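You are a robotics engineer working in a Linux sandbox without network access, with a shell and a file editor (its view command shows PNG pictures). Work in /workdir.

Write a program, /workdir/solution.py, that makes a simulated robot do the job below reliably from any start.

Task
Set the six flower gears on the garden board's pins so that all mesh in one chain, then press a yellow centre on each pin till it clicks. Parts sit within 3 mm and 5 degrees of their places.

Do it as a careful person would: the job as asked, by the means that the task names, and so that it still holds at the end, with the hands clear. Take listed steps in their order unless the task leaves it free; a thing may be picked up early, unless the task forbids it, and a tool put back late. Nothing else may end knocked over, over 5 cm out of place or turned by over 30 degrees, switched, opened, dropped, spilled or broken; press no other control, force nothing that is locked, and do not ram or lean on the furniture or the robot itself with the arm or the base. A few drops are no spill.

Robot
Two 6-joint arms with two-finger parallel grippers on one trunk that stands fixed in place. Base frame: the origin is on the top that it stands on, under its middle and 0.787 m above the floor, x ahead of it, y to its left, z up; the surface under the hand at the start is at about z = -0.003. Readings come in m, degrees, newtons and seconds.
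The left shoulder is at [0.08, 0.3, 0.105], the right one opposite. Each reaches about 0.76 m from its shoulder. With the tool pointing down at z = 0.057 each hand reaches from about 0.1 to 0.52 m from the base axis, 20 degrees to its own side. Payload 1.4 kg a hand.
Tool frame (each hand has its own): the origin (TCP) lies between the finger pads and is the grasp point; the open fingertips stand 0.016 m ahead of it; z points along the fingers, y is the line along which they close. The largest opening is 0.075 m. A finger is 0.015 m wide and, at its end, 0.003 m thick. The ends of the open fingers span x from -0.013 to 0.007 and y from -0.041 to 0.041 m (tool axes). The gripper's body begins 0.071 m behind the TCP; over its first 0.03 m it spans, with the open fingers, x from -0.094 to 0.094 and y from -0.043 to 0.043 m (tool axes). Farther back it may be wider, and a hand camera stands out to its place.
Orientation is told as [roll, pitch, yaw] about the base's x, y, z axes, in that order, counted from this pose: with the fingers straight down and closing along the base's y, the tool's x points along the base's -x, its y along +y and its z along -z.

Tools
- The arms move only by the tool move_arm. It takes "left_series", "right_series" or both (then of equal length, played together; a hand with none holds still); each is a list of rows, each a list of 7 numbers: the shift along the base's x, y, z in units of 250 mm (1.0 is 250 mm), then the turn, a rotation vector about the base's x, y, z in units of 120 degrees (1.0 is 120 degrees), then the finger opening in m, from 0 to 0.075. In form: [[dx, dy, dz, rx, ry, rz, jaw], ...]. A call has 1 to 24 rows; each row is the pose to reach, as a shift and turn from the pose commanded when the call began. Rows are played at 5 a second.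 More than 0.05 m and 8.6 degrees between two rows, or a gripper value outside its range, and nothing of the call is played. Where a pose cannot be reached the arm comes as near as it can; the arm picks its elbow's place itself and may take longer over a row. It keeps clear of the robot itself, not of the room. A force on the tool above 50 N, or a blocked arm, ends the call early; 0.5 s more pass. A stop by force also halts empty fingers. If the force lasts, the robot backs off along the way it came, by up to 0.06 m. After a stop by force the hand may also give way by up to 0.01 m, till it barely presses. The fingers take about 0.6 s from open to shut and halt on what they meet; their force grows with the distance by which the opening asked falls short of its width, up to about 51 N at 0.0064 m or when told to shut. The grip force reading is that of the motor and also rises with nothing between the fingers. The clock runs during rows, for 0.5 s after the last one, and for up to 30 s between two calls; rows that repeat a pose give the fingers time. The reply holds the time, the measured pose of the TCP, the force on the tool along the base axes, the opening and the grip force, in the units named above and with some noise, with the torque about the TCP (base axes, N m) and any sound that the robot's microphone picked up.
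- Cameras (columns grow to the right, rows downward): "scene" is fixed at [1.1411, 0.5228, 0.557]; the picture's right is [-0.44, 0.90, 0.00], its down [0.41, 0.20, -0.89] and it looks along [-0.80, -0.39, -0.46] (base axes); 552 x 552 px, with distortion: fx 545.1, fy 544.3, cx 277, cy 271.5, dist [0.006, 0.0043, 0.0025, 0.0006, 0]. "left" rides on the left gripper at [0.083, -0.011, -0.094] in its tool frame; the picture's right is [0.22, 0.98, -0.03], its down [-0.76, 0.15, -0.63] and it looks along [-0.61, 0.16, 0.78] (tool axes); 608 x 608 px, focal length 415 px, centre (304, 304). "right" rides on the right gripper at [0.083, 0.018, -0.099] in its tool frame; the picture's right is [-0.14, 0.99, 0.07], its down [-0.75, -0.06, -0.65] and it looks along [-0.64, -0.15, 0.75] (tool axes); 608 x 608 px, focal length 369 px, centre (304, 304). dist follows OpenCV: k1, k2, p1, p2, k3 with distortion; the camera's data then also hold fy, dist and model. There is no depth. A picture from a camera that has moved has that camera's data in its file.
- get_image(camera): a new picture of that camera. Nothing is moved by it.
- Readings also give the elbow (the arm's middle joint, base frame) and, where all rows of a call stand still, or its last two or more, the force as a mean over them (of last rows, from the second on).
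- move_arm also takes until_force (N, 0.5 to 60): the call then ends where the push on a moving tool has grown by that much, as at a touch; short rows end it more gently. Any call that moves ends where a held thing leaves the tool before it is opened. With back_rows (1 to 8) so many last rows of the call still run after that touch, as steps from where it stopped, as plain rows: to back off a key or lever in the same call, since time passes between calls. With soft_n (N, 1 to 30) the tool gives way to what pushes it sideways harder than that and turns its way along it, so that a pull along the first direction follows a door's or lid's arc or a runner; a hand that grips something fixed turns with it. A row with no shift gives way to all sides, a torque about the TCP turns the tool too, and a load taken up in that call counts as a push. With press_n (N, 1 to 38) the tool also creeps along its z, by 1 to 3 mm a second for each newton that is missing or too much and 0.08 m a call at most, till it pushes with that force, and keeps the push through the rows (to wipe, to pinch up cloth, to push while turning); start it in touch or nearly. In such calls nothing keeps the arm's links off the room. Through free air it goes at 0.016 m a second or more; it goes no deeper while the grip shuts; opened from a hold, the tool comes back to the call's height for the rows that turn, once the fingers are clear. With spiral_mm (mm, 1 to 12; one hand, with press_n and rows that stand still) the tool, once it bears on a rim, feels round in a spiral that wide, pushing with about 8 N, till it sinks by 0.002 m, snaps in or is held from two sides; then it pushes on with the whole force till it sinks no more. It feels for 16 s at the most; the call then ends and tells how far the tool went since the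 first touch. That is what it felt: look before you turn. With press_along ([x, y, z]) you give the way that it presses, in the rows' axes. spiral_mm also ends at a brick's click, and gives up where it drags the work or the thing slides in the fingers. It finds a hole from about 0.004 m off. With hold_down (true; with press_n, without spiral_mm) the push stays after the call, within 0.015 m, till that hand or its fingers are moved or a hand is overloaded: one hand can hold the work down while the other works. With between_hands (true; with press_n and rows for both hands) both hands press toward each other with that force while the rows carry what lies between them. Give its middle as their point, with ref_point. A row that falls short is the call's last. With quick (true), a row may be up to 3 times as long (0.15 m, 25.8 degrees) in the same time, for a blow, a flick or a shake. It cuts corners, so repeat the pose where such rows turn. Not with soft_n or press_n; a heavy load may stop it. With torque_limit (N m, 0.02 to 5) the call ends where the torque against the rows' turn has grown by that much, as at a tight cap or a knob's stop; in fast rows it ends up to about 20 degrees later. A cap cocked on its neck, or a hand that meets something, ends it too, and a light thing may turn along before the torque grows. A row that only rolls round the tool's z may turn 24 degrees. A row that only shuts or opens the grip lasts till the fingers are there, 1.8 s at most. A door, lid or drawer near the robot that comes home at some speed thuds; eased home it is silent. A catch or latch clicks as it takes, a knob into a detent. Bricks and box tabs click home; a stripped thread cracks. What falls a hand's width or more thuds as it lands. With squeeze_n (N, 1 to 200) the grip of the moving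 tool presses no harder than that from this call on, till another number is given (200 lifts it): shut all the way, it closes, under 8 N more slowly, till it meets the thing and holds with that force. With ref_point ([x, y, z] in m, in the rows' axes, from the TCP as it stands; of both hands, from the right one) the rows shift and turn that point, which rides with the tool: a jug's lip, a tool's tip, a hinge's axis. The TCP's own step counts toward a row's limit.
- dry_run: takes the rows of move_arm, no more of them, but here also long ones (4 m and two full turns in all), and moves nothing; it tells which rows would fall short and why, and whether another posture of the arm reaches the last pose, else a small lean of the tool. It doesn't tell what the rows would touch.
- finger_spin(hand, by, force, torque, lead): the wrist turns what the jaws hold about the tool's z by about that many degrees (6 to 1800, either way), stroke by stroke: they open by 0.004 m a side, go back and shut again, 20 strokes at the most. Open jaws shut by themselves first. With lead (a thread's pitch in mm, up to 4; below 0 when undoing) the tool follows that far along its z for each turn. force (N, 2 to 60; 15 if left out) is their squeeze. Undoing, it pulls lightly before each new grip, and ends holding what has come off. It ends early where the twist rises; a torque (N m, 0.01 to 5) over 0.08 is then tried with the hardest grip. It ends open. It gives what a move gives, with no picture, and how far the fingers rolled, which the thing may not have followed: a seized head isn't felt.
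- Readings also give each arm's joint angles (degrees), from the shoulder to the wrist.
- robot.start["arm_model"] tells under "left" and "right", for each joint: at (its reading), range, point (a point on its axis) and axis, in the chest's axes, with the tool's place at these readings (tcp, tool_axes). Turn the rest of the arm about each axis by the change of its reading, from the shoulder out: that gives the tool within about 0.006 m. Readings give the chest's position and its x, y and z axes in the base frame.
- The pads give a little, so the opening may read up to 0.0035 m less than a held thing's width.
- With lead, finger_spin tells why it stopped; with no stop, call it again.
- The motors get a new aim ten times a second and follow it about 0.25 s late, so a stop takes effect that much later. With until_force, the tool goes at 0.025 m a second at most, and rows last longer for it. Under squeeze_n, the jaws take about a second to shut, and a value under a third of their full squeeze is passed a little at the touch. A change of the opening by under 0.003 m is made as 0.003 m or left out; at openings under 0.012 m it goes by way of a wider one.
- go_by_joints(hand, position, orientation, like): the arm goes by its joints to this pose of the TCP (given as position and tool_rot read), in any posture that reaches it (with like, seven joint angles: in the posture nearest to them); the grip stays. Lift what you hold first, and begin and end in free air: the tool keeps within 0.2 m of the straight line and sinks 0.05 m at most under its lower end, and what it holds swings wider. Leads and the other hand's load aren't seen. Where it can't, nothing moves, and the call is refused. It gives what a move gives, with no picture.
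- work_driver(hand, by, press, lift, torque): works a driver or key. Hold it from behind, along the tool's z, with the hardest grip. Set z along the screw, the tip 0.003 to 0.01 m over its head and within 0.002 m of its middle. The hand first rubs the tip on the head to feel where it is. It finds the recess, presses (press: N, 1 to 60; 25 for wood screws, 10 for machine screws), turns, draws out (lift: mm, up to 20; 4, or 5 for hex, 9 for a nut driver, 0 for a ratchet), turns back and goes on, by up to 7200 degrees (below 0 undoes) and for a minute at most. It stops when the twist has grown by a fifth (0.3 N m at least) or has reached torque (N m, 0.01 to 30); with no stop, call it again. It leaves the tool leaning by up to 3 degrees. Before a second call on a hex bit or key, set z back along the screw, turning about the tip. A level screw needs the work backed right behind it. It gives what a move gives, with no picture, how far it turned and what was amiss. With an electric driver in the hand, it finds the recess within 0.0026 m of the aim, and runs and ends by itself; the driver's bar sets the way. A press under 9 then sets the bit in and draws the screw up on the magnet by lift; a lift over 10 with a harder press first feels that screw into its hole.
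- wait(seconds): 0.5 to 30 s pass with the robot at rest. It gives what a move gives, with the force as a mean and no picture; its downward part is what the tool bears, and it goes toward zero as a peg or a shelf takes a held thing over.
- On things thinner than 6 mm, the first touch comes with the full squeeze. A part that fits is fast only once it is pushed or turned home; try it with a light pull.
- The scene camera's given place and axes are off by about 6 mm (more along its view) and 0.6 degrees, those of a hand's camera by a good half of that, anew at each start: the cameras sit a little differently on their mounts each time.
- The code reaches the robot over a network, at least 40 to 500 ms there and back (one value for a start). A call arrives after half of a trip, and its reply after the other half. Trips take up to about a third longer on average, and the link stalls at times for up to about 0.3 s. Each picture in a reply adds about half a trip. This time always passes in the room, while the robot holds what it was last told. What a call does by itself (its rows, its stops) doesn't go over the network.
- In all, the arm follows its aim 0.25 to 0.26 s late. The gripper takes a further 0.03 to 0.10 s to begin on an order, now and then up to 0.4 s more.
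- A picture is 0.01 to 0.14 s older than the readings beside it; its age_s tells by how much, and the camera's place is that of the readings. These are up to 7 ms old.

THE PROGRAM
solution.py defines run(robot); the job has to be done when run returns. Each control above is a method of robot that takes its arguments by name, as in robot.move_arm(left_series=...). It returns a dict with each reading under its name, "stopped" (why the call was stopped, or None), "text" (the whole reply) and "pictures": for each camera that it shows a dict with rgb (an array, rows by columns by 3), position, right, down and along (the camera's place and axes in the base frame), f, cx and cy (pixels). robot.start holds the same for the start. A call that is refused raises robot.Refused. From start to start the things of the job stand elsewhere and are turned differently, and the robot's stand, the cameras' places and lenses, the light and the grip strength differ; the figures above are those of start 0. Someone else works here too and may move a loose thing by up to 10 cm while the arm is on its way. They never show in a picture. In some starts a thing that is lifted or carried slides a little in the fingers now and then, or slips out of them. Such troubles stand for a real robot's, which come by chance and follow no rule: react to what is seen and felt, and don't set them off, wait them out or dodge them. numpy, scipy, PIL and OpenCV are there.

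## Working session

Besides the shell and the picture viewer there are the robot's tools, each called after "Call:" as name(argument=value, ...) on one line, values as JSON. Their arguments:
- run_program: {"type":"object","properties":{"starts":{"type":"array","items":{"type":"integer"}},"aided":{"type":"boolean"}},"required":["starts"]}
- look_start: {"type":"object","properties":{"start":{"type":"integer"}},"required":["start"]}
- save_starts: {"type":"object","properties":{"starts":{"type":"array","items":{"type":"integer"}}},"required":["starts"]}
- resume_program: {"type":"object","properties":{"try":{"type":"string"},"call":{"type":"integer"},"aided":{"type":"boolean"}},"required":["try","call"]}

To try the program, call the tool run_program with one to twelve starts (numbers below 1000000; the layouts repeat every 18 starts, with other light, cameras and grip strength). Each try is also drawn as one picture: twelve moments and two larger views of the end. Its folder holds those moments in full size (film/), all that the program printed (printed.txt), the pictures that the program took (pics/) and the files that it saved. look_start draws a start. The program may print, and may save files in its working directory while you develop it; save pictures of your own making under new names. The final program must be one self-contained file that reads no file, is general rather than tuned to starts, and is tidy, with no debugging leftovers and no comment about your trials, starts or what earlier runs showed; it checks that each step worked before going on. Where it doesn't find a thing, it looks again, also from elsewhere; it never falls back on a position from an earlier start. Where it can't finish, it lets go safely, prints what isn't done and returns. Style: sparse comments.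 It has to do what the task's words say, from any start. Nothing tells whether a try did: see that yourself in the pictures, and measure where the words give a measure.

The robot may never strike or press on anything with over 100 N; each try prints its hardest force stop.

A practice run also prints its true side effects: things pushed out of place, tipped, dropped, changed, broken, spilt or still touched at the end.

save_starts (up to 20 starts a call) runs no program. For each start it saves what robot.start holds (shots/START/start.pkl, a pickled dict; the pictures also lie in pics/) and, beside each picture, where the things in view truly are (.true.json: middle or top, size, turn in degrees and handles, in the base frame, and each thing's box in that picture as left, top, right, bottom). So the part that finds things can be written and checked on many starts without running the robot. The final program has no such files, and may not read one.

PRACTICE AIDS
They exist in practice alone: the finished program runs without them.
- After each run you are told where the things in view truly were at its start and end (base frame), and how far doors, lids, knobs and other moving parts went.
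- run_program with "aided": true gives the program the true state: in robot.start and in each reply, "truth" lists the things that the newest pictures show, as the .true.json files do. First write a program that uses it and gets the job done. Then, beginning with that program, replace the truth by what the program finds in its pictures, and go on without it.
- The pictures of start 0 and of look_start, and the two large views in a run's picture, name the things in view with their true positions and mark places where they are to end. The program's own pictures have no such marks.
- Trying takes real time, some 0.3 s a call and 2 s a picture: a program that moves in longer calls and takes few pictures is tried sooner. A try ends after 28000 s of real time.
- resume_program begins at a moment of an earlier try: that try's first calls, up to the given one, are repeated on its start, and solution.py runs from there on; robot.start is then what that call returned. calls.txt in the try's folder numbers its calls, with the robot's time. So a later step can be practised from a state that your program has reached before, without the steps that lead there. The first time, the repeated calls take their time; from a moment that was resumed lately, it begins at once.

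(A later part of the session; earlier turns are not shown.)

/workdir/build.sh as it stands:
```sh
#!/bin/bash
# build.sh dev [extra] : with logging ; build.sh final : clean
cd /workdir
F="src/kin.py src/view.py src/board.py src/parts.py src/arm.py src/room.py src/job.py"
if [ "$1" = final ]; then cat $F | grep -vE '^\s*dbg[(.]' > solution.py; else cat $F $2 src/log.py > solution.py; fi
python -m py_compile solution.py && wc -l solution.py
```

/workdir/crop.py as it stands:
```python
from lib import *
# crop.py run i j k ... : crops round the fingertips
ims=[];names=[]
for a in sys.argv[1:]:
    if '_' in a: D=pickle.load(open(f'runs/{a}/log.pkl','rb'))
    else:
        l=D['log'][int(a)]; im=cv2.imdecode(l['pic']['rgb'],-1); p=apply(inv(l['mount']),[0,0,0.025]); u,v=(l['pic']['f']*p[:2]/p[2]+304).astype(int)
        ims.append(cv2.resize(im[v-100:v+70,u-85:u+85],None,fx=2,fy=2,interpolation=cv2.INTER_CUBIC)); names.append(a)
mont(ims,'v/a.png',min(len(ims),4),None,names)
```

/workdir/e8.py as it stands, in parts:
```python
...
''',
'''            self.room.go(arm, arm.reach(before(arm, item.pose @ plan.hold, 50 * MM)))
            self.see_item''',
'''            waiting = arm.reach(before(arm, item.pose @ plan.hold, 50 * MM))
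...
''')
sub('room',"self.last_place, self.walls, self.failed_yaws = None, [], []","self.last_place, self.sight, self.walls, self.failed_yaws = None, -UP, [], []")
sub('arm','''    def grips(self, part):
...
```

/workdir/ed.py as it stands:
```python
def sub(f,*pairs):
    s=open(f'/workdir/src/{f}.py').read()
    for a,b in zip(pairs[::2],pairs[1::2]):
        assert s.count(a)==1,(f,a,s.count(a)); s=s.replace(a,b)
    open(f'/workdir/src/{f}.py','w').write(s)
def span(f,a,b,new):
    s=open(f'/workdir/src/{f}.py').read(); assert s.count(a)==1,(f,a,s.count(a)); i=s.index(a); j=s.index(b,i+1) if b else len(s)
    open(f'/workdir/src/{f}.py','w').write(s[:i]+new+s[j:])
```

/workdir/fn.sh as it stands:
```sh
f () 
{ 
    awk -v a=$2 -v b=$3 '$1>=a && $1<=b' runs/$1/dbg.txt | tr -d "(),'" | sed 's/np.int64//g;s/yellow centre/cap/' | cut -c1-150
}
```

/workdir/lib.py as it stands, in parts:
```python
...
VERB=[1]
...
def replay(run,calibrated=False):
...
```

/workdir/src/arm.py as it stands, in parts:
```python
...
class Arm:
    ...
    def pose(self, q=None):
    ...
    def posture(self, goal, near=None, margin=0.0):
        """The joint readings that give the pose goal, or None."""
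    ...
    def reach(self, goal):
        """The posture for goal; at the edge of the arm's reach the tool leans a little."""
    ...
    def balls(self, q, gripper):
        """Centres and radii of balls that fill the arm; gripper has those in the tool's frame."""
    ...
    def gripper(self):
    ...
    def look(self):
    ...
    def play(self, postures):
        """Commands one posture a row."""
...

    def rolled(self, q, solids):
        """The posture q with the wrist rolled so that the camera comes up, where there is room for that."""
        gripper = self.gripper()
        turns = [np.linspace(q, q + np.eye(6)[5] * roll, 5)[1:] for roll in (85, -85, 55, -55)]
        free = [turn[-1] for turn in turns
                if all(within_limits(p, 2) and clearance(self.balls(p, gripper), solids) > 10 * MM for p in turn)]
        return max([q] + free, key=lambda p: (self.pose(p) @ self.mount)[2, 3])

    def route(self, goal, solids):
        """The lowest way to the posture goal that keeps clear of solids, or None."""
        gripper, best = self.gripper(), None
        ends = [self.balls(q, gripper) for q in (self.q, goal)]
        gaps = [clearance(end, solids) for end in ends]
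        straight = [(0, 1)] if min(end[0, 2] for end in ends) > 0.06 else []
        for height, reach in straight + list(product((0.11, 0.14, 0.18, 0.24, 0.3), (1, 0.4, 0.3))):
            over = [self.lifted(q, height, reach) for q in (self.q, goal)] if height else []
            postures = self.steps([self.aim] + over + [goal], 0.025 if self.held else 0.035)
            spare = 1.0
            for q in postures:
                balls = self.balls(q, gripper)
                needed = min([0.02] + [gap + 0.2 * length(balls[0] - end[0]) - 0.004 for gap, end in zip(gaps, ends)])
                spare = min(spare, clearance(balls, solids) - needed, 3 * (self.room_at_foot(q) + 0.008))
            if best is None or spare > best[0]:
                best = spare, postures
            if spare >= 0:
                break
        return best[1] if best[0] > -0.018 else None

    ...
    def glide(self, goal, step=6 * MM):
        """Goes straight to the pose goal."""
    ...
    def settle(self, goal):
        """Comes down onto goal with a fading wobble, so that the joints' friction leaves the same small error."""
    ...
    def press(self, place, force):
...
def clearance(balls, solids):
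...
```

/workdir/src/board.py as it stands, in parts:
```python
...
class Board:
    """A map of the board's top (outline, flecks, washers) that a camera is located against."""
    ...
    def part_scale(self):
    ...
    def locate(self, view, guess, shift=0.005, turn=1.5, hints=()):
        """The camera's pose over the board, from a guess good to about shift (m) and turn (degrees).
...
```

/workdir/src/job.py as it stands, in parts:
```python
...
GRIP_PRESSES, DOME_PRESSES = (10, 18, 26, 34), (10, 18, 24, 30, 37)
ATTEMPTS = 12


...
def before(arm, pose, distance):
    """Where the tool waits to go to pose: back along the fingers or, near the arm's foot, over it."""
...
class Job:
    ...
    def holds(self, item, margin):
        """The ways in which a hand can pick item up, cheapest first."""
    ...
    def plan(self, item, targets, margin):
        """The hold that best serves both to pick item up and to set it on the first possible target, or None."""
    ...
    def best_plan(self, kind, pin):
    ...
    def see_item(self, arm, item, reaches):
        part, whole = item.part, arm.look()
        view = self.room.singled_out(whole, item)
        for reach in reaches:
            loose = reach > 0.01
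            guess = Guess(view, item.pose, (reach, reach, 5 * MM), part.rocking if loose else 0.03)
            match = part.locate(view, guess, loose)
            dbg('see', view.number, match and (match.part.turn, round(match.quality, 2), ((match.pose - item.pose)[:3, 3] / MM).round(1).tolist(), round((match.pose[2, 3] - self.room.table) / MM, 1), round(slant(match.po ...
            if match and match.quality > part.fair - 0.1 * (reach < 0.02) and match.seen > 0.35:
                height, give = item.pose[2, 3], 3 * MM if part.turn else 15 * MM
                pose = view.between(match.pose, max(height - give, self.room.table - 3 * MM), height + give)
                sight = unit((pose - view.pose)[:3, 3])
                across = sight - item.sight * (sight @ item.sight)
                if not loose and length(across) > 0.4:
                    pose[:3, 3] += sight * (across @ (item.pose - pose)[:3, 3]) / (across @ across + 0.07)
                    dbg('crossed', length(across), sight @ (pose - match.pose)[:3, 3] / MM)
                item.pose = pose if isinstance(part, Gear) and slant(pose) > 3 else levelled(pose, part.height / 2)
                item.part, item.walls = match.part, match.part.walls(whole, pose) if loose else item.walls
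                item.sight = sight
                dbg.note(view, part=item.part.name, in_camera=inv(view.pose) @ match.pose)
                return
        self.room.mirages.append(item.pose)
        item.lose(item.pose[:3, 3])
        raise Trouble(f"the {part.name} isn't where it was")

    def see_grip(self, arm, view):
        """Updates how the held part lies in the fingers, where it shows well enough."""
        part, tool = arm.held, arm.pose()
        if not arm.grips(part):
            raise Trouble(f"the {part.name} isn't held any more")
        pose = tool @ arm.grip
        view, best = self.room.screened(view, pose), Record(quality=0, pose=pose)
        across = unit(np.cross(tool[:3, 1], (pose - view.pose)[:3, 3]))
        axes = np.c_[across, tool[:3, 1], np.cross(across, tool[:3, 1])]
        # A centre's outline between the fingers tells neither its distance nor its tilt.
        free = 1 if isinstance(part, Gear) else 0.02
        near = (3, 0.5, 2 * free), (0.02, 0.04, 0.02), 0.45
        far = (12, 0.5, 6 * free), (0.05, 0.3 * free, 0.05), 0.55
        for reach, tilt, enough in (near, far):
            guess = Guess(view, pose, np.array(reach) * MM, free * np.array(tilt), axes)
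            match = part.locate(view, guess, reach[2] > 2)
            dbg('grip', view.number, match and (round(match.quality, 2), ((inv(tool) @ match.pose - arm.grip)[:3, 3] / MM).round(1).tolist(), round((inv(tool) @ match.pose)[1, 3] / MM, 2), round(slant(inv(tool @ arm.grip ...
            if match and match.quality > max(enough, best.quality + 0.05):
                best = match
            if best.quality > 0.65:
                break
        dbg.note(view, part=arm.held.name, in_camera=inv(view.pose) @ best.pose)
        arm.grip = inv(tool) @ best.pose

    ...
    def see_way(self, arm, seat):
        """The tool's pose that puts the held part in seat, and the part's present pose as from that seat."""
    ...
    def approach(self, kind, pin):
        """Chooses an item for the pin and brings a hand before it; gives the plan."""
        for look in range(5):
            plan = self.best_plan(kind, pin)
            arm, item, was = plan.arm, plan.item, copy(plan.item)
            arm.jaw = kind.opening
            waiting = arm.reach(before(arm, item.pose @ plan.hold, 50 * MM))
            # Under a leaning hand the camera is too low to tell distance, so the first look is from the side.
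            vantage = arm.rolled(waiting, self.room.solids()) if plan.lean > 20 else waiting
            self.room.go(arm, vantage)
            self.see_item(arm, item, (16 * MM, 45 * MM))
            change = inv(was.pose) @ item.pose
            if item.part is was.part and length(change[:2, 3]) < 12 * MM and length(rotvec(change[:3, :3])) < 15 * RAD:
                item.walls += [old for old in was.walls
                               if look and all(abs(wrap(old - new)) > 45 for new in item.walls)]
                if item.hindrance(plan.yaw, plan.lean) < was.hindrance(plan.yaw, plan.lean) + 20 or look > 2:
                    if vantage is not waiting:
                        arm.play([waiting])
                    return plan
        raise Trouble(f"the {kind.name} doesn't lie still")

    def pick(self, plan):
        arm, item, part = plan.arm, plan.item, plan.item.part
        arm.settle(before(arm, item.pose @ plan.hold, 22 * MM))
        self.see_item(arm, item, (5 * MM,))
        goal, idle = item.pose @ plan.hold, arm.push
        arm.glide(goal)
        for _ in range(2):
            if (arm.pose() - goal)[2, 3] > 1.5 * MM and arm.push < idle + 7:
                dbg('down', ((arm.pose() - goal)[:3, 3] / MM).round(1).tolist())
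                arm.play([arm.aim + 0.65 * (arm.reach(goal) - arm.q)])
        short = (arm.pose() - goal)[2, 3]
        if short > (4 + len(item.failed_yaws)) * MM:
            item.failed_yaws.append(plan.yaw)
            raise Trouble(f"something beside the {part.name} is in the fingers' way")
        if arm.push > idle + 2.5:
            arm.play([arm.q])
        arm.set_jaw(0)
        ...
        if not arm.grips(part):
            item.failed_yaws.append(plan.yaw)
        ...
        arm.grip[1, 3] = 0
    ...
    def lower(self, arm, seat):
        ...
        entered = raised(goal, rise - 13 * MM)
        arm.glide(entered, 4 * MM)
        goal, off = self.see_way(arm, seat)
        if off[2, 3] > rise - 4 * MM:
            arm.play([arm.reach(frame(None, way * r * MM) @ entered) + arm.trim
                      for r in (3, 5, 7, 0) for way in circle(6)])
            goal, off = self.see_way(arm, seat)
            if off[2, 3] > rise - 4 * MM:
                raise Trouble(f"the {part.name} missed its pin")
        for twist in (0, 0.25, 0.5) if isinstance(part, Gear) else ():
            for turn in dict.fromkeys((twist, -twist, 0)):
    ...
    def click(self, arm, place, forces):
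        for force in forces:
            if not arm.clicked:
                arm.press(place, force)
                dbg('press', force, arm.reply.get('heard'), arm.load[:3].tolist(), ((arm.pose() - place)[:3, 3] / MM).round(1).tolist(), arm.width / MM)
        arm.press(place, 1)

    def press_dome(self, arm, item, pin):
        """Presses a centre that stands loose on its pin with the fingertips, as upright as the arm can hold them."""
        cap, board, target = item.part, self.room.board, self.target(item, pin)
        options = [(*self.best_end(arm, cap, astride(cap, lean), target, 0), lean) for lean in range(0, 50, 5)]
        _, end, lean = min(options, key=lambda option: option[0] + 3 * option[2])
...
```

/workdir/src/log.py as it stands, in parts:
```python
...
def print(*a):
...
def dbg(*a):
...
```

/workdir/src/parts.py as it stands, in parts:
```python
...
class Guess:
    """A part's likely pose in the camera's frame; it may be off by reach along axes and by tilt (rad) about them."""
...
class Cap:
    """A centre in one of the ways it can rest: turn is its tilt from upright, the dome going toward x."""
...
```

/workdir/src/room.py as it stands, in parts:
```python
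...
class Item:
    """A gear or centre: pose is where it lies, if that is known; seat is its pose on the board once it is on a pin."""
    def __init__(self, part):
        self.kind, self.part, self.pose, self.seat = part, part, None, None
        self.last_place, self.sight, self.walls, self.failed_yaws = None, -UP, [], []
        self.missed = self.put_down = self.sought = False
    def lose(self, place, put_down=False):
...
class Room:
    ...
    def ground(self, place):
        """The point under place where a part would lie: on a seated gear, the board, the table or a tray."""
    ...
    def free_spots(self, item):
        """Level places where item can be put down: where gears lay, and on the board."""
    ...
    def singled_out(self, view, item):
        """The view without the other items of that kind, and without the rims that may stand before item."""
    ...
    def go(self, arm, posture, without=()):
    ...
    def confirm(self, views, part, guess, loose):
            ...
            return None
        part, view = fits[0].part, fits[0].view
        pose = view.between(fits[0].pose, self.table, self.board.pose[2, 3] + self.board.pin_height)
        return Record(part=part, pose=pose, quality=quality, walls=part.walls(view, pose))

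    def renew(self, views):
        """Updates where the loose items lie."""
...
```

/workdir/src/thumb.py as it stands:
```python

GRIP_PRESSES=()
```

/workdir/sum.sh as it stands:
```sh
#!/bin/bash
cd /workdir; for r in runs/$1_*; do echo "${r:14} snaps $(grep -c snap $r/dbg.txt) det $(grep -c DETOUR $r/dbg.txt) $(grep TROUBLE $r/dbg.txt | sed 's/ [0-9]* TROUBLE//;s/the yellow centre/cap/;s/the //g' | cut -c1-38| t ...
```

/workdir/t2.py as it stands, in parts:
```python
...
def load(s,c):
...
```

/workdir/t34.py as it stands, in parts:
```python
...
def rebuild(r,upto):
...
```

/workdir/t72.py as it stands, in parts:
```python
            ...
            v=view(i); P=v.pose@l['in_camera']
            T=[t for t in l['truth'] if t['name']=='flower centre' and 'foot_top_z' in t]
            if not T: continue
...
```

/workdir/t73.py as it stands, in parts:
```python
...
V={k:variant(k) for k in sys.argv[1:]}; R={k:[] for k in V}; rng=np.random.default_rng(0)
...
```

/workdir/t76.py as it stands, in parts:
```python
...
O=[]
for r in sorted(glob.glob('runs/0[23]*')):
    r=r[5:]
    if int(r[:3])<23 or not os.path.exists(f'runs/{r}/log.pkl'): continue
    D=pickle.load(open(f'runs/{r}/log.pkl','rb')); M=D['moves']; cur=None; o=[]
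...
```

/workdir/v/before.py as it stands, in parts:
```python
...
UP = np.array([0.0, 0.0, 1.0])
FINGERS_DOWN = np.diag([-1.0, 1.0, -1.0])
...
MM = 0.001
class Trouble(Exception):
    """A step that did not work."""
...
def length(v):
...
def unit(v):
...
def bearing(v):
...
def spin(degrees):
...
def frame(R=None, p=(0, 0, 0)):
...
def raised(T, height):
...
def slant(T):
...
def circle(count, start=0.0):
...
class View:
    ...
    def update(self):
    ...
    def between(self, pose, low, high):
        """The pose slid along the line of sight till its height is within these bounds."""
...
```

View /workdir/v/a.png

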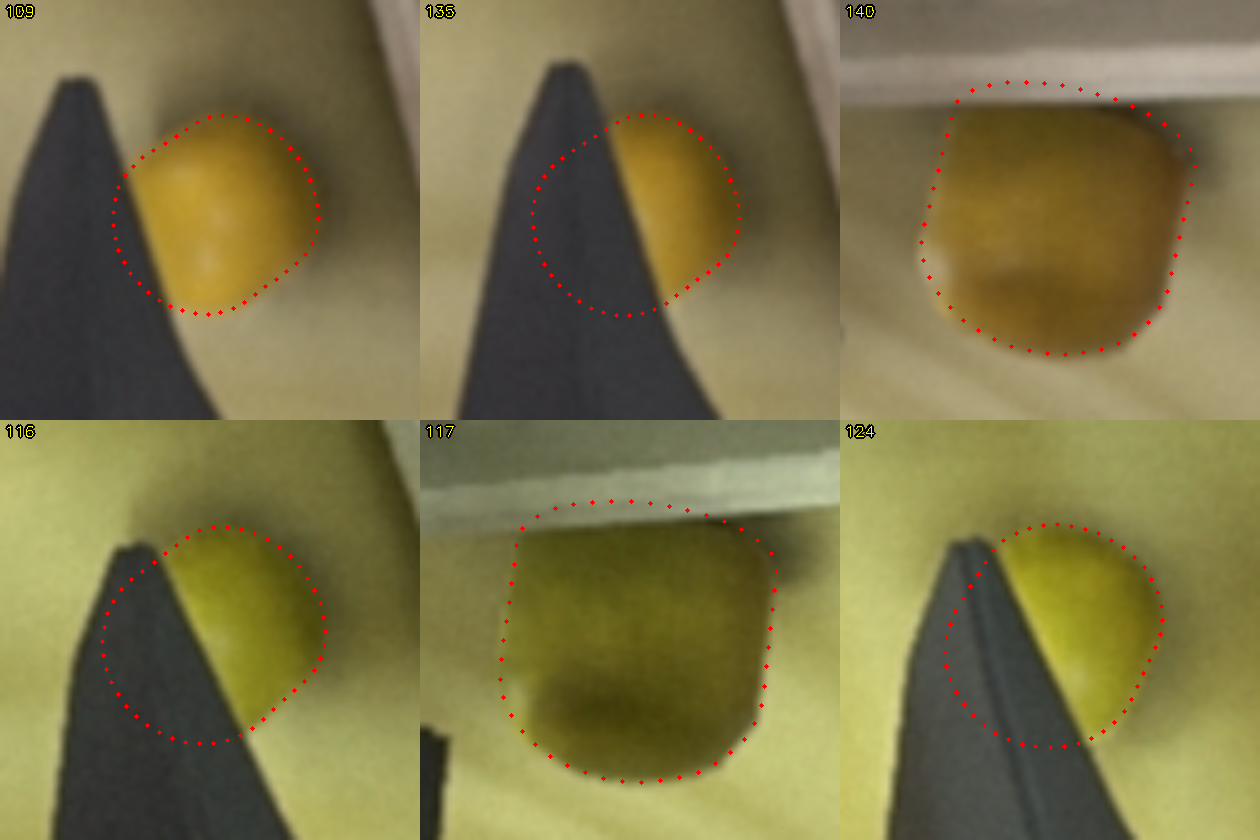

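```bash
cd /workdir && cat > e10.py <<'E'
from ed import *
span('job','''                sight = unit((pose - view.pose)[:3, 3])''','''                item.pose = pose if isinstance''','')
span('job','''            waiting = arm.reach(before(''','''            self.see_item''','''            self.room.go(arm, arm.reach(before(arm, item.pose @ plan.hold, 50 * MM)))
''')
span('arm','    def rolled(self','    def route(self','')
sub('room',"self.last_place, self.sight, self.walls, self.failed_yaws = None, -UP, [], []","self.last_place, self.walls, self.failed_yaws = None, [], []")
sub('job','''                item.sight = sight
''','','''                    if vantage is not waiting:
                        arm.play([waiting])
''','',
'''    def see_grip(self, arm, view):''',
'''    def see_from_side(self, arm, item):
        """A point on item and the line of sight to it with the hand rolled aside, or None."""
        home, solids = arm.aim, self.room.solids()
        for q in (arm.posture(arm.pose(home) @ frame(spin(roll)), home) for roll in (80, -80, 55, -55)):
            if q is not None and clearance(arm.balls(q, arm.gripper()), solids) > 10 * MM:
                self.room.go(arm, q)
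                view = self.room.singled_out(arm.look(), item)
                self.room.go(arm, home)
                match = item.part.locate(view, Guess(view, item.pose, (10 * MM, 10 * MM, 5 * MM), 0.03))
                dbg('side', view.number, match and (round(match.quality, 2), round(match.seen, 2), ((match.pose - item.pose)[:3, 3] / MM).round(1).tolist()))
                if match and match.quality > item.part.fair:
                    return Record(point=match.pose[:3, 3], line=unit((match.pose - view.pose)[:3, 3]))
        return None

    def see_grip(self, arm, view):''',
'''        arm.settle(before(arm, item.pose @ plan.hold, 22 * MM))
        self.see_item(arm, item, (5 * MM,))
''','''        # Under a steeply leaning hand the camera is too low to tell how far off a centre stands.
        side = isinstance(part, Cap) and plan.lean > SIDE_LEAN and self.see_from_side(arm, item)
        arm.settle(before(arm, item.pose @ plan.hold, 22 * MM))
        self.see_item(arm, item, (5 * MM,))
        if side:
            line = unit((item.pose - arm.pose() @ arm.mount)[:3, 3])
            across = line - side.line * (line @ side.line)
            dbg('crossed', length(across), (across @ (side.point - item.pose[:3, 3])) / (across @ across) / MM)
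            item.pose[:3, 3] += line * (across @ (side.point - item.pose[:3, 3])) / (across @ across + 0.15)
''',
'''        """Presses a centre that stands loose on its pin with the fingertips, as upright as the arm can hold them."""''',
'''        """Presses a centre that stands loose on its pin with the fingertips; leaning ones would slide off it."""''',
'for lean in range(0, 50, 5)]','for lean in (0, 5, 10, 15)]',
'''            if not arm.clicked:
                arm.press(place, force)''','''            if not arm.clicked and (place - arm.pose())[2, 3] < 14 * MM:
                arm.press(place, force)''',
'ATTEMPTS = 12','ATTEMPTS = 12\nSIDE_LEAN = 30')
E
python e10.py; printf '\nSIDE_LEAN=10\n' > src/thumb.py; ./build.sh dev src/thumb.py; grep -h "snap" runs/03[23]*/dbg.txt | head -3; python - <<'E'
import pickle
O=pickle.load(open('/workdir/press.pkl','rb'))
print(sorted([round(c['p'][-2][1]) for r,o in O for c in o if c['done'] and len(c['p'])>1])[-15:])
E
```

```text
2192 solution.py
243 384 press 26 snap [0.7, 1.4, 24.3]
270 427 press 26 snap [-0.7, 0.2, 23.6]
294 468 press 26 snap [-0.3, 0.4, 25.1]
[5, 5, 5, 5, 5, 5, 6, 6, 6, 6, 6, 7, 7, 9, 10]
```

```bash
cd /workdir && cat > e11.py <<'E'
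from ed import *
sub('job','''        arm.press(place, 1)

    def press_dome''','''        slid = 0 if arm.clicked else max((place - arm.pose())[2, 3] - 6 * MM, 0)
        arm.press(raised(place, -slid), 1)

    def press_dome''')
E
python e11.py; cat > src/thumb.py <<'E'

SIDE_LEAN=10
_click,_seen=Job.click,set()
def click(self,arm,place,forces):
    if forces is GRIP_PRESSES and len(self.caps) not in _seen: _seen.add(len(self.caps)); forces=()
    _click(self,arm,place,forces)
Job.click=click
E
./build.sh dev src/thumb.py
```

```text
2198 solution.py
```

Call:
run_program(starts=[158,159,140], aided=true)

```text
start 158: the program ran to its end; ended at 868 s after 479 calls; force stops 0; side effects: none; picture: runs/034_start158/film.png
truly, at the start (base frame, m): garden board middle [0.479, 0.185, 0.028], turned 161.0 degrees; red flower gear middle [0.557, 0.56, 0.021], turned 172.0 degrees; blue flower gear middle [0.427, 0.587, 0.014], turned -107.0 degrees; orange flower gear middle [0.356, -0.212, 0.014], turned -42.0 degrees; white flower gear middle [0.526, 0.442, 0.014], turned 8.0 degrees; pink flower gear middle [0.405, -0.107, 0.014], turned -38.0 degrees; purple flower gear middle [0.253, -0.156, 0.014], turned 69.0 degrees; flower centre middle [0.583, 0.647, 0.007], turned -117.0 degrees; flower centre middle [0.504, 0.601, 0.012], turned 39.0 degrees; flower centre middle [0.491, 0.475, 0.012], turned -38.0 degrees; flower centre middle [0.371, 0.031, 0.007], turned 114.0 degrees; flower centre middle [0.305, -0.047, 0.012], turned 67.0 degrees; flower centre middle [0.318, 0.044, 0.007], turned 94.0 degrees; activity tray middle [0.323, -0.133, 0.004], turned -116.0 degrees; purple pyjama top middle [0.369, -0.499, 0.001],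 its own corners (two of the hem, then the upper outer ends) [[0.164, -0.257, 0.0], [0.072, -0.61, 0.002], [0.422, -0.797, 0.001], [0.562, -0.266, 0.001]], the middle of its top edge [0.586, -0.556, 0.0], 100% lying open; activity tray middle [0.502, 0.513, 0.004], turned -109.0 degrees
truly, at the end (base frame, m): garden board middle [0.479, 0.185, 0.028], turned 161.0 degrees; red flower gear middle [0.557, 0.127, 0.042], turned 128.0 degrees; blue flower gear middle [0.526, 0.181, 0.035], turned -160.0 degrees; orange flower gear middle [0.478, 0.161, 0.035], turned 10.0 degrees; white flower gear middle [0.457, 0.203, 0.035], turned -18.0 degrees; pink flower gear middle [0.414, 0.191, 0.035], turned -42.0 degrees; purple flower gear middle [0.398, 0.249, 0.035], turned 132.0 degrees; flower centre middle [0.573, 0.116, 0.042], turned -126.0 degrees; flower centre middle [0.457, 0.203, 0.055], turned -10.0 degrees; flower centre middle [0.413, 0.191, 0.055], turned -73.0 degrees; flower centre middle [0.526, 0.18, 0.055], turned 142.0 degrees; flower centre middle [0.397, 0.249, 0.055], turned 109.0 degrees; flower centre middle [0.478, 0.16, 0.055], turned 119.0 degrees; purple pyjama top middle [0.369, -0.499, 0.001], its own corners (two of the hem, then the upper outer ends) [[0.164, -0.257, 0.0], [0.072, -0.61, 0.002], [0.422, -0.797, 0.001], [0.562, -0.266, 0.001]], the middle of its top edge [0.586, -0.556, 0.0], 100% lying open; activity tray middle [0.502, 0.513, 0.004], turned -109.0 degrees; activity tray middle [0.323, -0.133, 0.004], turned -116.0 degrees
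Not done: 1 of the centres are not on their pins.

start 159: the program ran to its end; ended at 856 s after 492 calls; force stops 0; side effects: none; picture: runs/034_start159/film.png
truly, at the start (base frame, m): garden board middle [0.482, 0.242, 0.023], turned -8.0 degrees; red flower gear middle [0.537, 0.66, 0.015], turned 26.0 degrees; blue flower gear middle [0.425, -0.009, 0.009], turned 42.0 degrees; orange flower gear middle [0.432, -0.115, 0.009], turned 153.0 degrees; white flower gear middle [0.548, 0.522, 0.009], turned -124.0 degrees; pink flower gear middle [0.427, 0.667, 0.009], turned -179.0 degrees; purple flower gear middle [0.333, -0.096, 0.009], turned -63.0 degrees; flower centre middle [0.46, 0.56, 0.006], turned 59.0 degrees; flower centre middle [0.481, 0.587, 0.006], turned -114.0 degrees; flower centre middle [0.531, 0.421, 0.002], turned 165.0 degrees; flower centre middle [0.281, -0.005, 0.006], turned -139.0 degrees; flower centre middle [0.506, 0.07, 0.002], turned -81.0 degrees; flower centre middle [0.298, 0.043, 0.006], turned -126.0 degrees; purple pyjama top middle [0.443, -0.461, -0.005], its own corners (two of the hem, then the upper outer ends) [[0.215, -0.241, -0.006], [0.158, -0.601, -0.004], [0.525, -0.752, -0.005], [0.611, -0.21, -0.005]], the middle of its top edge [0.664, -0.497, -0.006], 100% lying open; activity tray middle [0.373, -0.067, -0.001], turned -99.0 degrees; activity tray middle [0.488, 0.593, -0.001], turned -97.0 degrees
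truly, at the end (base frame, m): garden board middle [0.481, 0.241, 0.023], turned -8.0 degrees; red flower gear middle [0.394, 0.283, 0.037], turned -17.0 degrees; blue flower gear middle [0.434, 0.237, 0.03], turned 100.0 degrees; orange flower gear middle [0.478, 0.266, 0.03], turned -157.0 degrees; white flower gear middle [0.506, 0.228, 0.03], turned -147.0 degrees; pink flower gear middle [0.546, 0.249, 0.03], turned 123.0 degrees; purple flower gear middle [0.573, 0.195, 0.03], turned -42.0 degrees; flower centre middle [0.546, 0.248, 0.051], turned -42.0 degrees; flower centre middle [0.506, 0.228, 0.051], turned 146.0 degrees; flower centre middle [0.434, 0.237, 0.051], turned 142.0 degrees; flower centre middle [0.573, 0.195, 0.051], turned -94.0 degrees; flower centre middle [0.393, 0.283, 0.051], turned -121.0 degrees; flower centre middle [0.478, 0.266, 0.051], turned -85.0 degrees; purple pyjama top middle [0.443, -0.461, -0.005], its own corners (two of the hem, then the upper outer ends) [[0.215, -0.241, -0.006], [0.158, -0.601, -0.004], [0.525, -0.752, -0.005], [0.611, -0.21, -0.005]], the middle of its top edge [0.664, -0.497, -0.006], 100% lying open; activity tray middle [0.488, 0.593, -0.001], turned -97.0 degrees

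start 140: the program ran to its end; ended at 794 s after 462 calls; force stops 0; side effects: none; picture: runs/034_start140/film.png
truly, at the start (base frame, m): garden board middle [0.479, 0.185, 0.028], turned 161.0 degrees; red flower gear middle [0.557, 0.56, 0.021], turned 172.0 degrees; blue flower gear middle [0.427, 0.587, 0.014], turned -107.0 degrees; orange flower gear middle [0.356, -0.212, 0.014], turned -42.0 degrees; white flower gear middle [0.526, 0.442, 0.014], turned 8.0 degrees; pink flower gear middle [0.405, -0.107, 0.014], turned -38.0 degrees; purple flower gear middle [0.253, -0.156, 0.014], turned 69.0 degrees; flower centre middle [0.583, 0.647, 0.007], turned -117.0 degrees; flower centre middle [0.504, 0.601, 0.012], turned 39.0 degrees; flower centre middle [0.491, 0.475, 0.012], turned -38.0 degrees; flower centre middle [0.371, 0.031, 0.007], turned 114.0 degrees; flower centre middle [0.305, -0.047, 0.012], turned 67.0 degrees; flower centre middle [0.318, 0.044, 0.007], turned 94.0 degrees; activity tray middle [0.323, -0.133, 0.004], turned -116.0 degrees; purple pyjama top middle [0.369, -0.499, 0.001], its own corners (two of the hem, then the upper outer ends) [[0.164, -0.257, 0.0], [0.072, -0.61, 0.002], [0.422, -0.797, 0.001], [0.562, -0.266, 0.001]], the middle of its top edge [0.586, -0.556, 0.0], 100% lying open; activity tray middle [0.502, 0.513, 0.004], turned -109.0 degrees
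truly, at the end (base frame, m): garden board middle [0.479, 0.185, 0.028], turned 161.0 degrees; red flower gear middle [0.558, 0.127, 0.042], turned 149.0 degrees; blue flower gear middle [0.526, 0.181, 0.035], turned -159.0 degrees; orange flower gear middle [0.478, 0.161, 0.035], turned 9.0 degrees; white flower gear middle [0.457, 0.204, 0.035], turned -13.0 degrees; pink flower gear middle [0.414, 0.191, 0.035], turned -10.0 degrees; purple flower gear middle [0.397, 0.249, 0.035], turned 133.0 degrees; flower centre middle [0.558, 0.127, 0.055], turned -164.0 degrees; flower centre middle [0.478, 0.16, 0.056], turned -14.0 degrees; flower centre middle [0.413, 0.191, 0.055], turned -73.0 degrees; flower centre middle [0.457, 0.203, 0.055], turned 140.0 degrees; flower centre middle [0.397, 0.249, 0.055], turned 108.0 degrees; flower centre middle [0.526, 0.18, 0.055], turned 126.0 degrees; purple pyjama top middle [0.369, -0.499, 0.001], its own corners (two of the hem, then the upper outer ends) [[0.164, -0.257, 0.0], [0.072, -0.61, 0.002], [0.422, -0.797, 0.001], [0.562, -0.266, 0.001]], the middle of its top edge [0.586, -0.556, 0.0], 100% lying open; activity tray middle [0.502, 0.513, 0.004], turned -109.0 degrees; activity tray middle [0.323, -0.133, 0.004], turned -116.0 degrees
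```

```bash
cd /workdir && cp final_v1.py solution.py; ./sum.sh 034 | cut -c1-400; . ./fn.sh; for s in 158 159 140; do echo == $s; f 034_start$s 200 600 | grep -E "plan|side|crossed|OFF|TROUB|snap|found" | awk '$3=="plan"{p=$7"/"$8;next} $3=="side"{printf "%s %s side q%s s%s [%s %s %s ",$1,p,$5,$6,$7,$8,$9;next} $3=="crossed"{printf "x%s ",$5;next} $3=="OFF"{if($6+0<11)printf "%s %s OFF %s %s %s ",$1,p,$4,$5,$6;next} $3=="press"{print "snap",$4,$NF;next} {print substr($0,1,50)}'; done
```

```text
140 snaps 5 det 3 315 cap missed its pin;327 cap missed its pin;333 cap needs another grip;435 cap didn't click;
158 snaps 5 det 0 181 red gear isn't where it was;391 cap didn't click;422 cap didn't click;425 cap isn't where it was;430 no hand can bring cap to its pin;436 no hand can bring cap to its pin;442 no hand can bring cap to its pin;448 no hand can bring cap to its pin;454 no hand can bring cap to its pin;460 no hand can bring cap to its pin;466 no hand can bring cap to its pin;472 no hand can bring 
159 snaps 6 det 4 96 pink gear isn't where it was;239 cap missed its pin;250 cap didn't click;298 cap didn't click;
== 158
205  OFF [-0.5 0.1 -0.1] 224 0/0 OFF [-0.4 0.6 3.8] snap 10 10.2
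253 10/0 OFF [0.4 -0.4 2.3] snap 24 10.2
272 20/0 side q0.95 s1.0 [[1.3 -3.8 -0.0] x-6.219 288 20/0 OFF [-2.0 -1.2 4.6] snap 18 10.2
317 10/0 OFF [1.4 -0.8 0.8] snap 24 10.6
336 15/0 side q0.95 s1.0 [[-1.6 -1.3 -2.5] x-3.376 347 15/0 OFF [-1.1 1.1 10.6] 351 15/0 OFF [-0.5 0.2 3.3] snap 18 9.6
373 45/-30 side q0.85 s1.0 [[1.0 -2.4 -0.6] x-1.094 388 45/-30 OFF [-1.3 -0.2 2.5] 391 624 TROUBLE the cap didnt click
399 25/0 side q0.87 s1.0 [[-1.4 -0.4 0.8] x-3.64 416 25/0 OFF [8.8 4.9 2.1] 422 675 TROUBLE the cap didnt click
425 678 TROUBLE the cap isnt where it was
430 688 found cap [0.59 86 0.42 0 0.37 0]
430 688 TROUBLE no hand can bring the cap to its p
436 709 found cap [0.7 86 0.48 0]
436 709 TROUBLE no hand can bring the cap to its p
442 730 found cap [0.66 86 0.49 0 0.31 0]
442 730 TROUBLE no hand can bring the cap to its p
448 751 found cap [0.7 86 0.49 0 0.36 0 0.32 0]
448 751 TROUBLE no hand can bring the cap to its p
454 772 found cap [0.69 86 0.49 0 0.47 0 0.34 0]
454 772 TROUBLE no hand can bring the cap to its p
460 793 found cap [0.68 86 0.5 0 0.48 0]
460 793 TROUBLE no hand can bring the cap to its p
466 814 found cap [0.69 86 0.48 0 0.38 0 0.31 0]
466 814 TROUBLE no hand can bring the cap to its p
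472 835 found cap [0.7 86 0.52 0 0.44 0 0.43 86 0.
472 835 TROUBLE no hand can bring the cap to its p
478 856 found cap [0.65 86 0.47 0 0.44 0 0.4 0]
478 856 TROUBLE no hand can bring the cap to its p
== 159
213  OFF [0.7 0.1 0.4] 222 25/0 side q0.86 s1.0 [[-0.1 -0.9 -1.5] x-1.797 239 25/0 OFF [7.1 -8.0 7.5] 239 424 TROUBLE the cap missed its pin
247 25/0 OFF [-1.0 1.2 4.0] 250 438 TROUBLE the cap didnt click
256 25/0 side q0.81 s1.0 [[-0.8 0.9 0.1] x-2.267 269 25/0 OFF [-1.2 1.1 3.7] snap 26 18.6
280 15/-8 side q0.88 s1.0 [[0.2 -1.1 -0.7] x-2.369 295 15/-8 OFF [-1.9 -0.7 4.7] 298 518 TROUBLE the cap didnt click
317 25/60 OFF [-0.3 2.1 2.0] snap 26 18.6
338 20/60 OFF [1.3 -0.8 3.9] snap 24 10.2
367 5/0 OFF [-0.9 0.7 4.4] snap 24 10.4
396 10/0 OFF [-0.2 -0.1 2.8] snap 24 9.8
421 20/-56 side q0.41 s1.0 [[-0.9 -1.4 3.4] 424 20/-56 side q0.53 s1.0 [[0.2 -1.2 1.9] 441 765 found cap [0.91 86]
460 806 found cap [0.87 0]
477 0/15 OFF [-0.4 0.1 3.8] snap 24 10.2
== 140
203  OFF [-0.7 -0.0 0.2] 224 0/0 OFF [-0.3 0.6 3.6] snap 10 9.7
253 5/0 OFF [-0.2 -0.2 2.3] snap 10 10.1
280 5/0 OFF [0.7 -0.8 1.0] snap 10 10.1
299 20/0 side q0.91 s1.0 [[1.7 -3.4 0.1] x-4.969 315 529 TROUBLE the cap missed its pin
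327 547 TROUBLE the cap missed its pin
333 560 TROUBLE the cap needs another grip
339 571 found cap [0.93 0 0.9 0]
357 10/0 OFF [0.8 -0.1 1.3] 365 15/0 side q0.93 s1.0 [[-1.3 -0.9 -1.0] x-2.031 378 15/0 OFF [0.1 0.1 2.7] snap 10 9.4
399 45/30 side q0.58 s0.38 [[1.7 -12.8 0.2] x-16.56 415 712 found cap [0.91 0]
420 25/0 side q0.9 s1.0 [[-0.7 -1.2 -1.6] x-3.692 432 25/0 OFF [-1.2 -0.3 3.7] 435 750 TROUBLE the cap didnt click
443 25/0 side q0.87 s1.0 [[-0.8 -0.2 -0.5] x-4.32 456 25/0 OFF [-2.0 0.3 4.2] snap 18 19.1
```

```bash
cd /workdir && . ./fn.sh; f 034_start158 404 431 | grep -v -E " (board|grip) " | cut -c1-90; cat show.py | head -20; grep -E "^(41[0-9]|42[0-9]) " runs/034_start158/dbg.txt | grep -E "grip|see" | cut -d' ' -f1,3,4 | uniq | tr '\n' ';'
```

```text
404 644 width 18.2 20.078 [1.0 1.3 -0.5]
408 647 OFF [-0.6 -0.9 27.6] 0.3 0.6 [-2.1 0.4 -0.2]
410 649 OFF [-0.7 -2.5 14.5] -0.1 0.4 [-0.4 0.1 0.0]
412 652 OFF [-0.0 -1.0 17.1] -0.1 0.2 [1.7 -1.5 0.1]
414 654 OFF [4.9 3.8 14.7] -0.2 2.4 [0.3 0.2 3.9]
416 660 OFF [8.8 4.9 2.1] -0.1 2.1 [1.1 -1.7 2.7]
417 663 press 10 None [0.6 -0.6 7.8] [-0.0 -1.8 -0.8] 18.2
418 665 press 18 None [0.0 0.3 16.4] [-1.0 -1.1 -3.5] 18.2
419 668 press 26 None [3.6 -1.1 19.8] [5.0 -2.8 -23.5] 18.2
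422 675 SWALLOWED hand cant reach the top of the {cap.name}"
422 675 TROUBLE the cap didnt click
423 676 plan cap 0 left 25 0 6 43 2 
425 678 see 151 0 0.22 [3.5 -7.0 -2.4] 45.9 0.3 [90 165]
425 678 see 151 0 0.22 [3.5 -7.0 -2.4] 45.9 0.3 [90 165]
425 678 TROUBLE the cap isnt where it was
430 688 found cap [0.59 86 0.42 0 0.37 0]
430 688 TROUBLE no hand can bring the cap to its pin
from lib import *
# show.py run i j k ... [run i j] : montage of logged pictures
ims=[];names=[]
for a in sys.argv[1:]:
    if '_' in a: D=pickle.load(open(f'runs/{a}/log.pkl','rb'))
    else: ims.append(cv2.imdecode(D['log'][int(a)]['pic']['rgb'],-1)); names.append(a)
mont(ims,'v/a.png',min(len(ims),3 if len(ims)!=4 else 2),None,names)
410 grip 147;412 grip 148;414 grip 149;416 grip 150;425 see 151;
```

```bash
cd /workdir && python crop.py 034_start158 145 148 149 150 && cp v/a.png v/b.png && python show.py 034_start158 151 152 153 && python -c "
import cv2,numpy as np
a=cv2.imread('v/a.png');b=cv2.imread('v/b.png');a=cv2.resize(a,(b.shape[1],a.shape[0]*b.shape[1]//a.shape[1]));cv2.imwrite('v/a.png',np.vstack([b,a]))"
```

```text
(no output)
```

View /workdir/v/a.png

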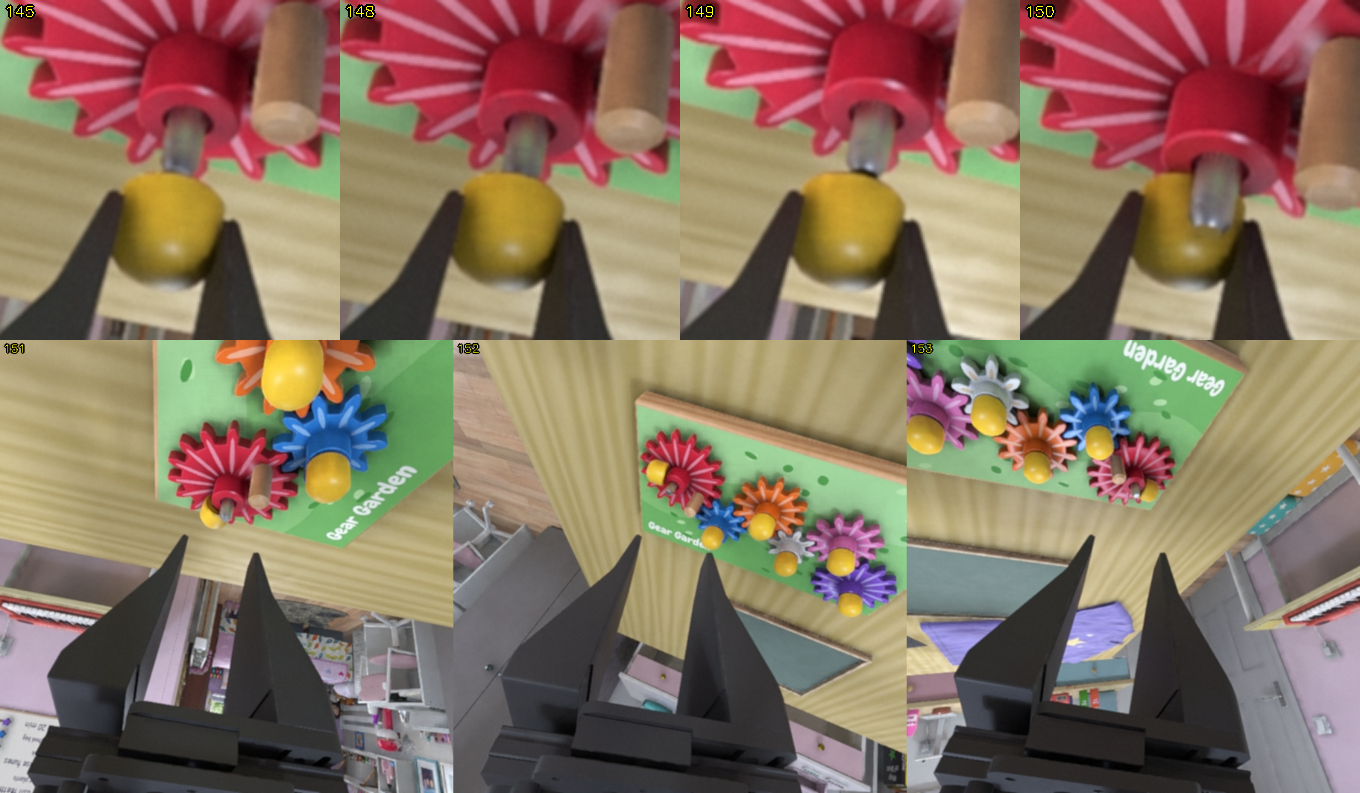

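```bash
cd /workdir && cat > e12.py <<'E'
from ed import *
span('job','    def see_from_side(','    def see_grip(','')
span('job','        # Under a steeply leaning','        arm.settle(before','')
span('job','        if side:\n','        goal, idle =','')
sub('job','\nSIDE_LEAN = 30','',
'''        arm.glide(entered, 4 * MM)
        goal, off = self.see_way(arm, seat)
        if off[2, 3] > rise - 4 * MM:
            arm.play([arm.reach(frame(None, way * r * MM) @ entered) + arm.trim
                      for r in (3, 5, 7, 0) for way in circle(6)])
            goal, off = self.see_way(arm, seat)
            if off[2, 3] > rise - 4 * MM:
                raise Trouble(f"the {part.name} missed its pin")
''','''        arm.glide(entered, 4 * MM)
        goal, off = self.see_way(arm, seat)
        if off[2, 3] > rise - 4 * MM:
            arm.play([arm.reach(frame(None, way * r * MM) @ entered) + arm.trim
                      for r in (3, 5, 7, 0) for way in circle(6)])
            goal, off = self.see_way(arm, seat)
        if off[2, 3] > rise - 4 * MM or length(off[:2, 3]) > 6.5 * MM:
            raise Trouble(f"the {part.name} missed its pin")
''')
E
python e12.py; cat > t77.py <<'E'
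from t34 import *
dbg.note=lambda view,**k: view.log.update(k)
r=sys.argv[1]; I=[int(a) for a in sys.argv[3:]]; pin=int(sys.argv[2])
job,v=rebuild(r,I[0]); room=job.room; D,arms,view=replay(r,True)
for a in job.arms: a.error=[l for l in D['log'] if l['side']==a.side][-1]['error']
it=Item(room.cap); room.items.append(it); V=[view(i) for i in I]
t=[t for t in V[0].log['truth'] if t['name']=='flower centre' and t['tilt']>20][0]; print(t['centre'],t['foot_top_z'],t['tilt'])
it.lose(np.array(t['centre'])); room.renew(V); print(it.pose[:3,3]/MM,bearing(it.pose[:,0]),room.ground(it.pose[:3,3])/MM,it.walls,len(room.free_spots(it)))
for m in (2,0): print([(h.text,round(h.cost)) for h in job.holds(it,m)][:8])
P=it.pose
try: job.best_plan(room.cap,pin)
except Trouble as e: print(e)
it.pose=frame(P[:3,:3],room.ground(P[:3,3])); print([(h.text,round(h.cost)) for h in job.holds(it,0)][:8]); job.best_plan(room.cap,pin)
E
python t77.py 034_start158 5 152 153 2>&1 | tail -12 | cut -c1-300
```

```text
[0.573, 0.116, 0.042] [0.027, 0.057] 83
found yellow centre [(0.59, 86), (0.43, 0), (0.37, 0)]
[583.15 126.58  20.28] -27.33959656210129 [583.15 126.58  31.21] [135, 190, 245, 340] 7
[]
[]
no hand can bring the yellow centre to its pin
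[(('left', 25, -9, 1), 243), (('left', 30, -9, 1), 268), (('left', 25, -15, 1), 274), (('left', 25, -2, 1), 287), (('left', 25, 15, 1), 289), (('left', 25, 0, 1), 292), (('left', 35, -9, 1), 293), (('left', 30, -15, 1), 299)]
plan yellow centre 86 ('left', 30, -9, 1) 301 2 ('DETOUR', 0, [0.353, 0.193, 0.023])
```

```bash
cd /workdir && cat > e13.py <<'E'
from ed import *
sub('room','''        part, view = fits[0].part, fits[0].view
        pose = view.between(fits[0].pose, self.table, self.board.pose[2, 3] + self.board.pin_height)
''','''        part, view, top = fits[0].part, fits[0].view, self.board.pose[2, 3] + self.board.pin_height
        pose = view.between(fits[0].pose, self.table, top)
        pose = view.between(pose, self.ground(pose[:3, 3])[2] - 3 * MM, top)
''')
E
python e13.py;  python t77.py 034_start158 5 152 153 2>&1 | tail -12 | cut -c1-200
cat > t78.py <<'E'
from t34 import *
VERB[0]=0; cv2.setNumThreads(1); O=[]
for r in sorted(glob.glob('runs/0[23]*')):
    r=r[5:]
    if int(r[:3])<23 or not os.path.exists(f'runs/{r}/log.pkl'): continue
    D,arms,view=replay(r,True)
    if not D['board']: continue
    b=Board(frame(),1); vars(b).update(D['board']); cap=Cap(b.part_scale())
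    for i,l in enumerate(D['log']):
        if l['held']=='yellow centre' and 'in_camera' in l and i+1<len(D['log']) and 'lower' in D['log'][i+1]['tag']:
            v=view(i); tool=v.arm.pose(); pose=v.pose@l['in_camera']
            across=unit(np.cross(tool[:3,1],(pose-v.pose)[:3,3])); axes=np.c_[across,tool[:3,1],np.cross(across,tool[:3,1])]
            F=[cap.locate(v,Guess(v,frame(None,axes[:,2]*d*MM)@pose,np.array((3,.5,.04))*MM,.0005,axes)) for d in (0,-4,-8)]
            O.append((r,i,slant(tool@frame(FINGERS_DOWN)),*[f.quality if f else 0 for f in F],axes[:,2]@unit((pose-v.pose)[:3,3])))
print(len(O),O[0])
for o in O:
    if o[5]>o[3] or o[4]>o[3]+.15: print(o[0],o[1],np.round(o[2:6],2))
E
time python t78.py | head -60
```

```text
[0.573, 0.116, 0.042] [0.027, 0.057] 83
found yellow centre [(0.59, 86), (0.43, 0), (0.37, 0)]
[577.58 121.75  28.21] -27.33959656210129 [577.58 121.75  31.21] [140, 220, 340] 7
[]
[(('left', 25, -8, -2), 167), (('left', 30, -8, -2), 192), (('left', 25, -15, -2), 198), (('left', 25, -1, -2), 211), (('left', 25, -21, -2), 214), (('left', 25, 0, -2), 214), (('left', 35, -8, -2), 2
plan yellow centre 86 ('left', 25, -8, -2) 200 0 ('DETOUR', 0, [0.353, 0.193, 0.023])
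[(('left', 25, -8, 1), 158), (('left', 30, -8, 1), 183), (('left', 25, -15, 1), 189), (('left', 25, -1, 1), 202), (('left', 25, -21, 1), 205), (('left', 25, 0, 1), 205), (('left', 35, -8, 1), 208), ((
plan yellow centre 86 ('left', 25, -8, 1) 191 2 ('DETOUR', 0, [0.353, 0.193, 0.023])
1427 ('023_start100', 91, 0.5677391479395083, np.float64(0.8974313925130865), np.float64(0.39834560126992746), np.float64(0.5073110240755682), np.float64(0.9966277897044017))
023_start101 124 [29.17  0.55  0.46  0.56]
023_start106 118 [0.36 0.63 0.8  0.52]
024_start104 105 [0.19 0.69 0.62 0.71]
024_start115 106 [9.86 0.49 0.39 0.51]
025_start114 87 [5.06 0.61 0.48 0.65]
025_start114 93 [3.85 0.37 0.54 0.48]
025_start114 95 [4.32 0.33 0.36 0.39]
025_start118 98 [5.48 0.43 0.53 0.47]
025_start119 122 [14.12  0.36  0.42  0.43]
025_start119 123 [15.16  0.26  0.4   0.38]
025_start119 124 [14.37  0.34  0.43  0.39]
025_start119 125 [15.66  0.33  0.38  0.37]
025_start119 127 [15.46  0.32  0.38  0.43]
025_start119 128 [14.47  0.42  0.4   0.42]
026_start130 92 [0.79 0.55 0.31 0.55]
026_start130 100 [0.53 0.64 0.41 0.65]
026_start136 125 [19.8   0.5   0.43  0.53]
026_start137 97 [14.6   0.57  0.46  0.6 ]
026_start137 116 [28.59  0.42  0.46  0.47]
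026_start139 120 [19.75  0.42  0.61  0.36]
026_start140 88 [0.67 0.48 0.52 0.52]
026_start141 82 [23.72  0.57  0.4   0.58]
027_start104 101 [5.31 0.57 0.81 0.4 ]
027_start140 142 [25.21  0.55  0.44  0.61]
027_start140 143 [24.42  0.44  0.6   0.7 ]
027_start140 144 [24.31  0.49  0.62  0.6 ]
027_start140 145 [24.42  0.41  0.6   0.62]
027_start143 101 [14.82  0.62  0.3   0.65]
027_start145 98 [29.11  0.26  0.26  0.35]
027_start145 103 [18.45  0.27  0.28  0.34]
027_start145 104 [19.53  0.3   0.31  0.38]
027_start145 114 [14.85  0.41  0.    0.5 ]
028_start132 131 [24.81  0.3   0.3   0.33]
028_start143 117 [4.76 0.6  0.38 0.63]
028_start145 104 [29.4   0.28  0.23  0.29]
028_start145 115 [13.57  0.38  0.33  0.45]
028_start145 116 [14.66  0.39  0.29  0.49]
028_start145 120 [29.74  0.61  0.61  0.7 ]
028_start146 128 [0.09 0.68 0.53 0.71]
028_start148 107 [0.72 0.28 0.22 0.31]
028_start149 111 [0.41 0.4  0.31 0.45]
028_start149 114 [0.69 0.22 0.57 0.54]
028_start149 124 [0.93 0.4  0.35 0.41]
028_start149 153 [0.7  0.46 0.27 0.49]
028_start149 169 [0.43 0.63 0.51 0.71]
029_start147 100 [10.15  0.68  0.6   0.7 ]
029_start147 101 [10.65  0.61  0.49  0.62]
029_start147 124 [25.39  0.36  0.33  0.44]
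029_start147 126 [25.6   0.55  0.41  0.64]
029_start147 134 [36.99  0.66  0.83  0.51]
029_start147 135 [36.68  0.63  0.84  0.56]
029_start3 105 [0.17 0.43 0.4  0.45]
032_start152 123 [14.89  0.65  0.76  0.65]
032_start158 106 [9.94 0.63 0.82 0.47]
032_start158 120 [45.16  0.58  0.64  0.7 ]
032_start158 121 [44.74  0.52  0.66  0.59]
032_start158 122 [44.95  0.59  0.65  0.65]
032_start158 124 [47.44  0.43  0.61  0.46]
032_start158 125 [44.15  0.43  0.58  0.59]
real	3m48.854s
user	3m43.695s
sys	0m3.801s
```

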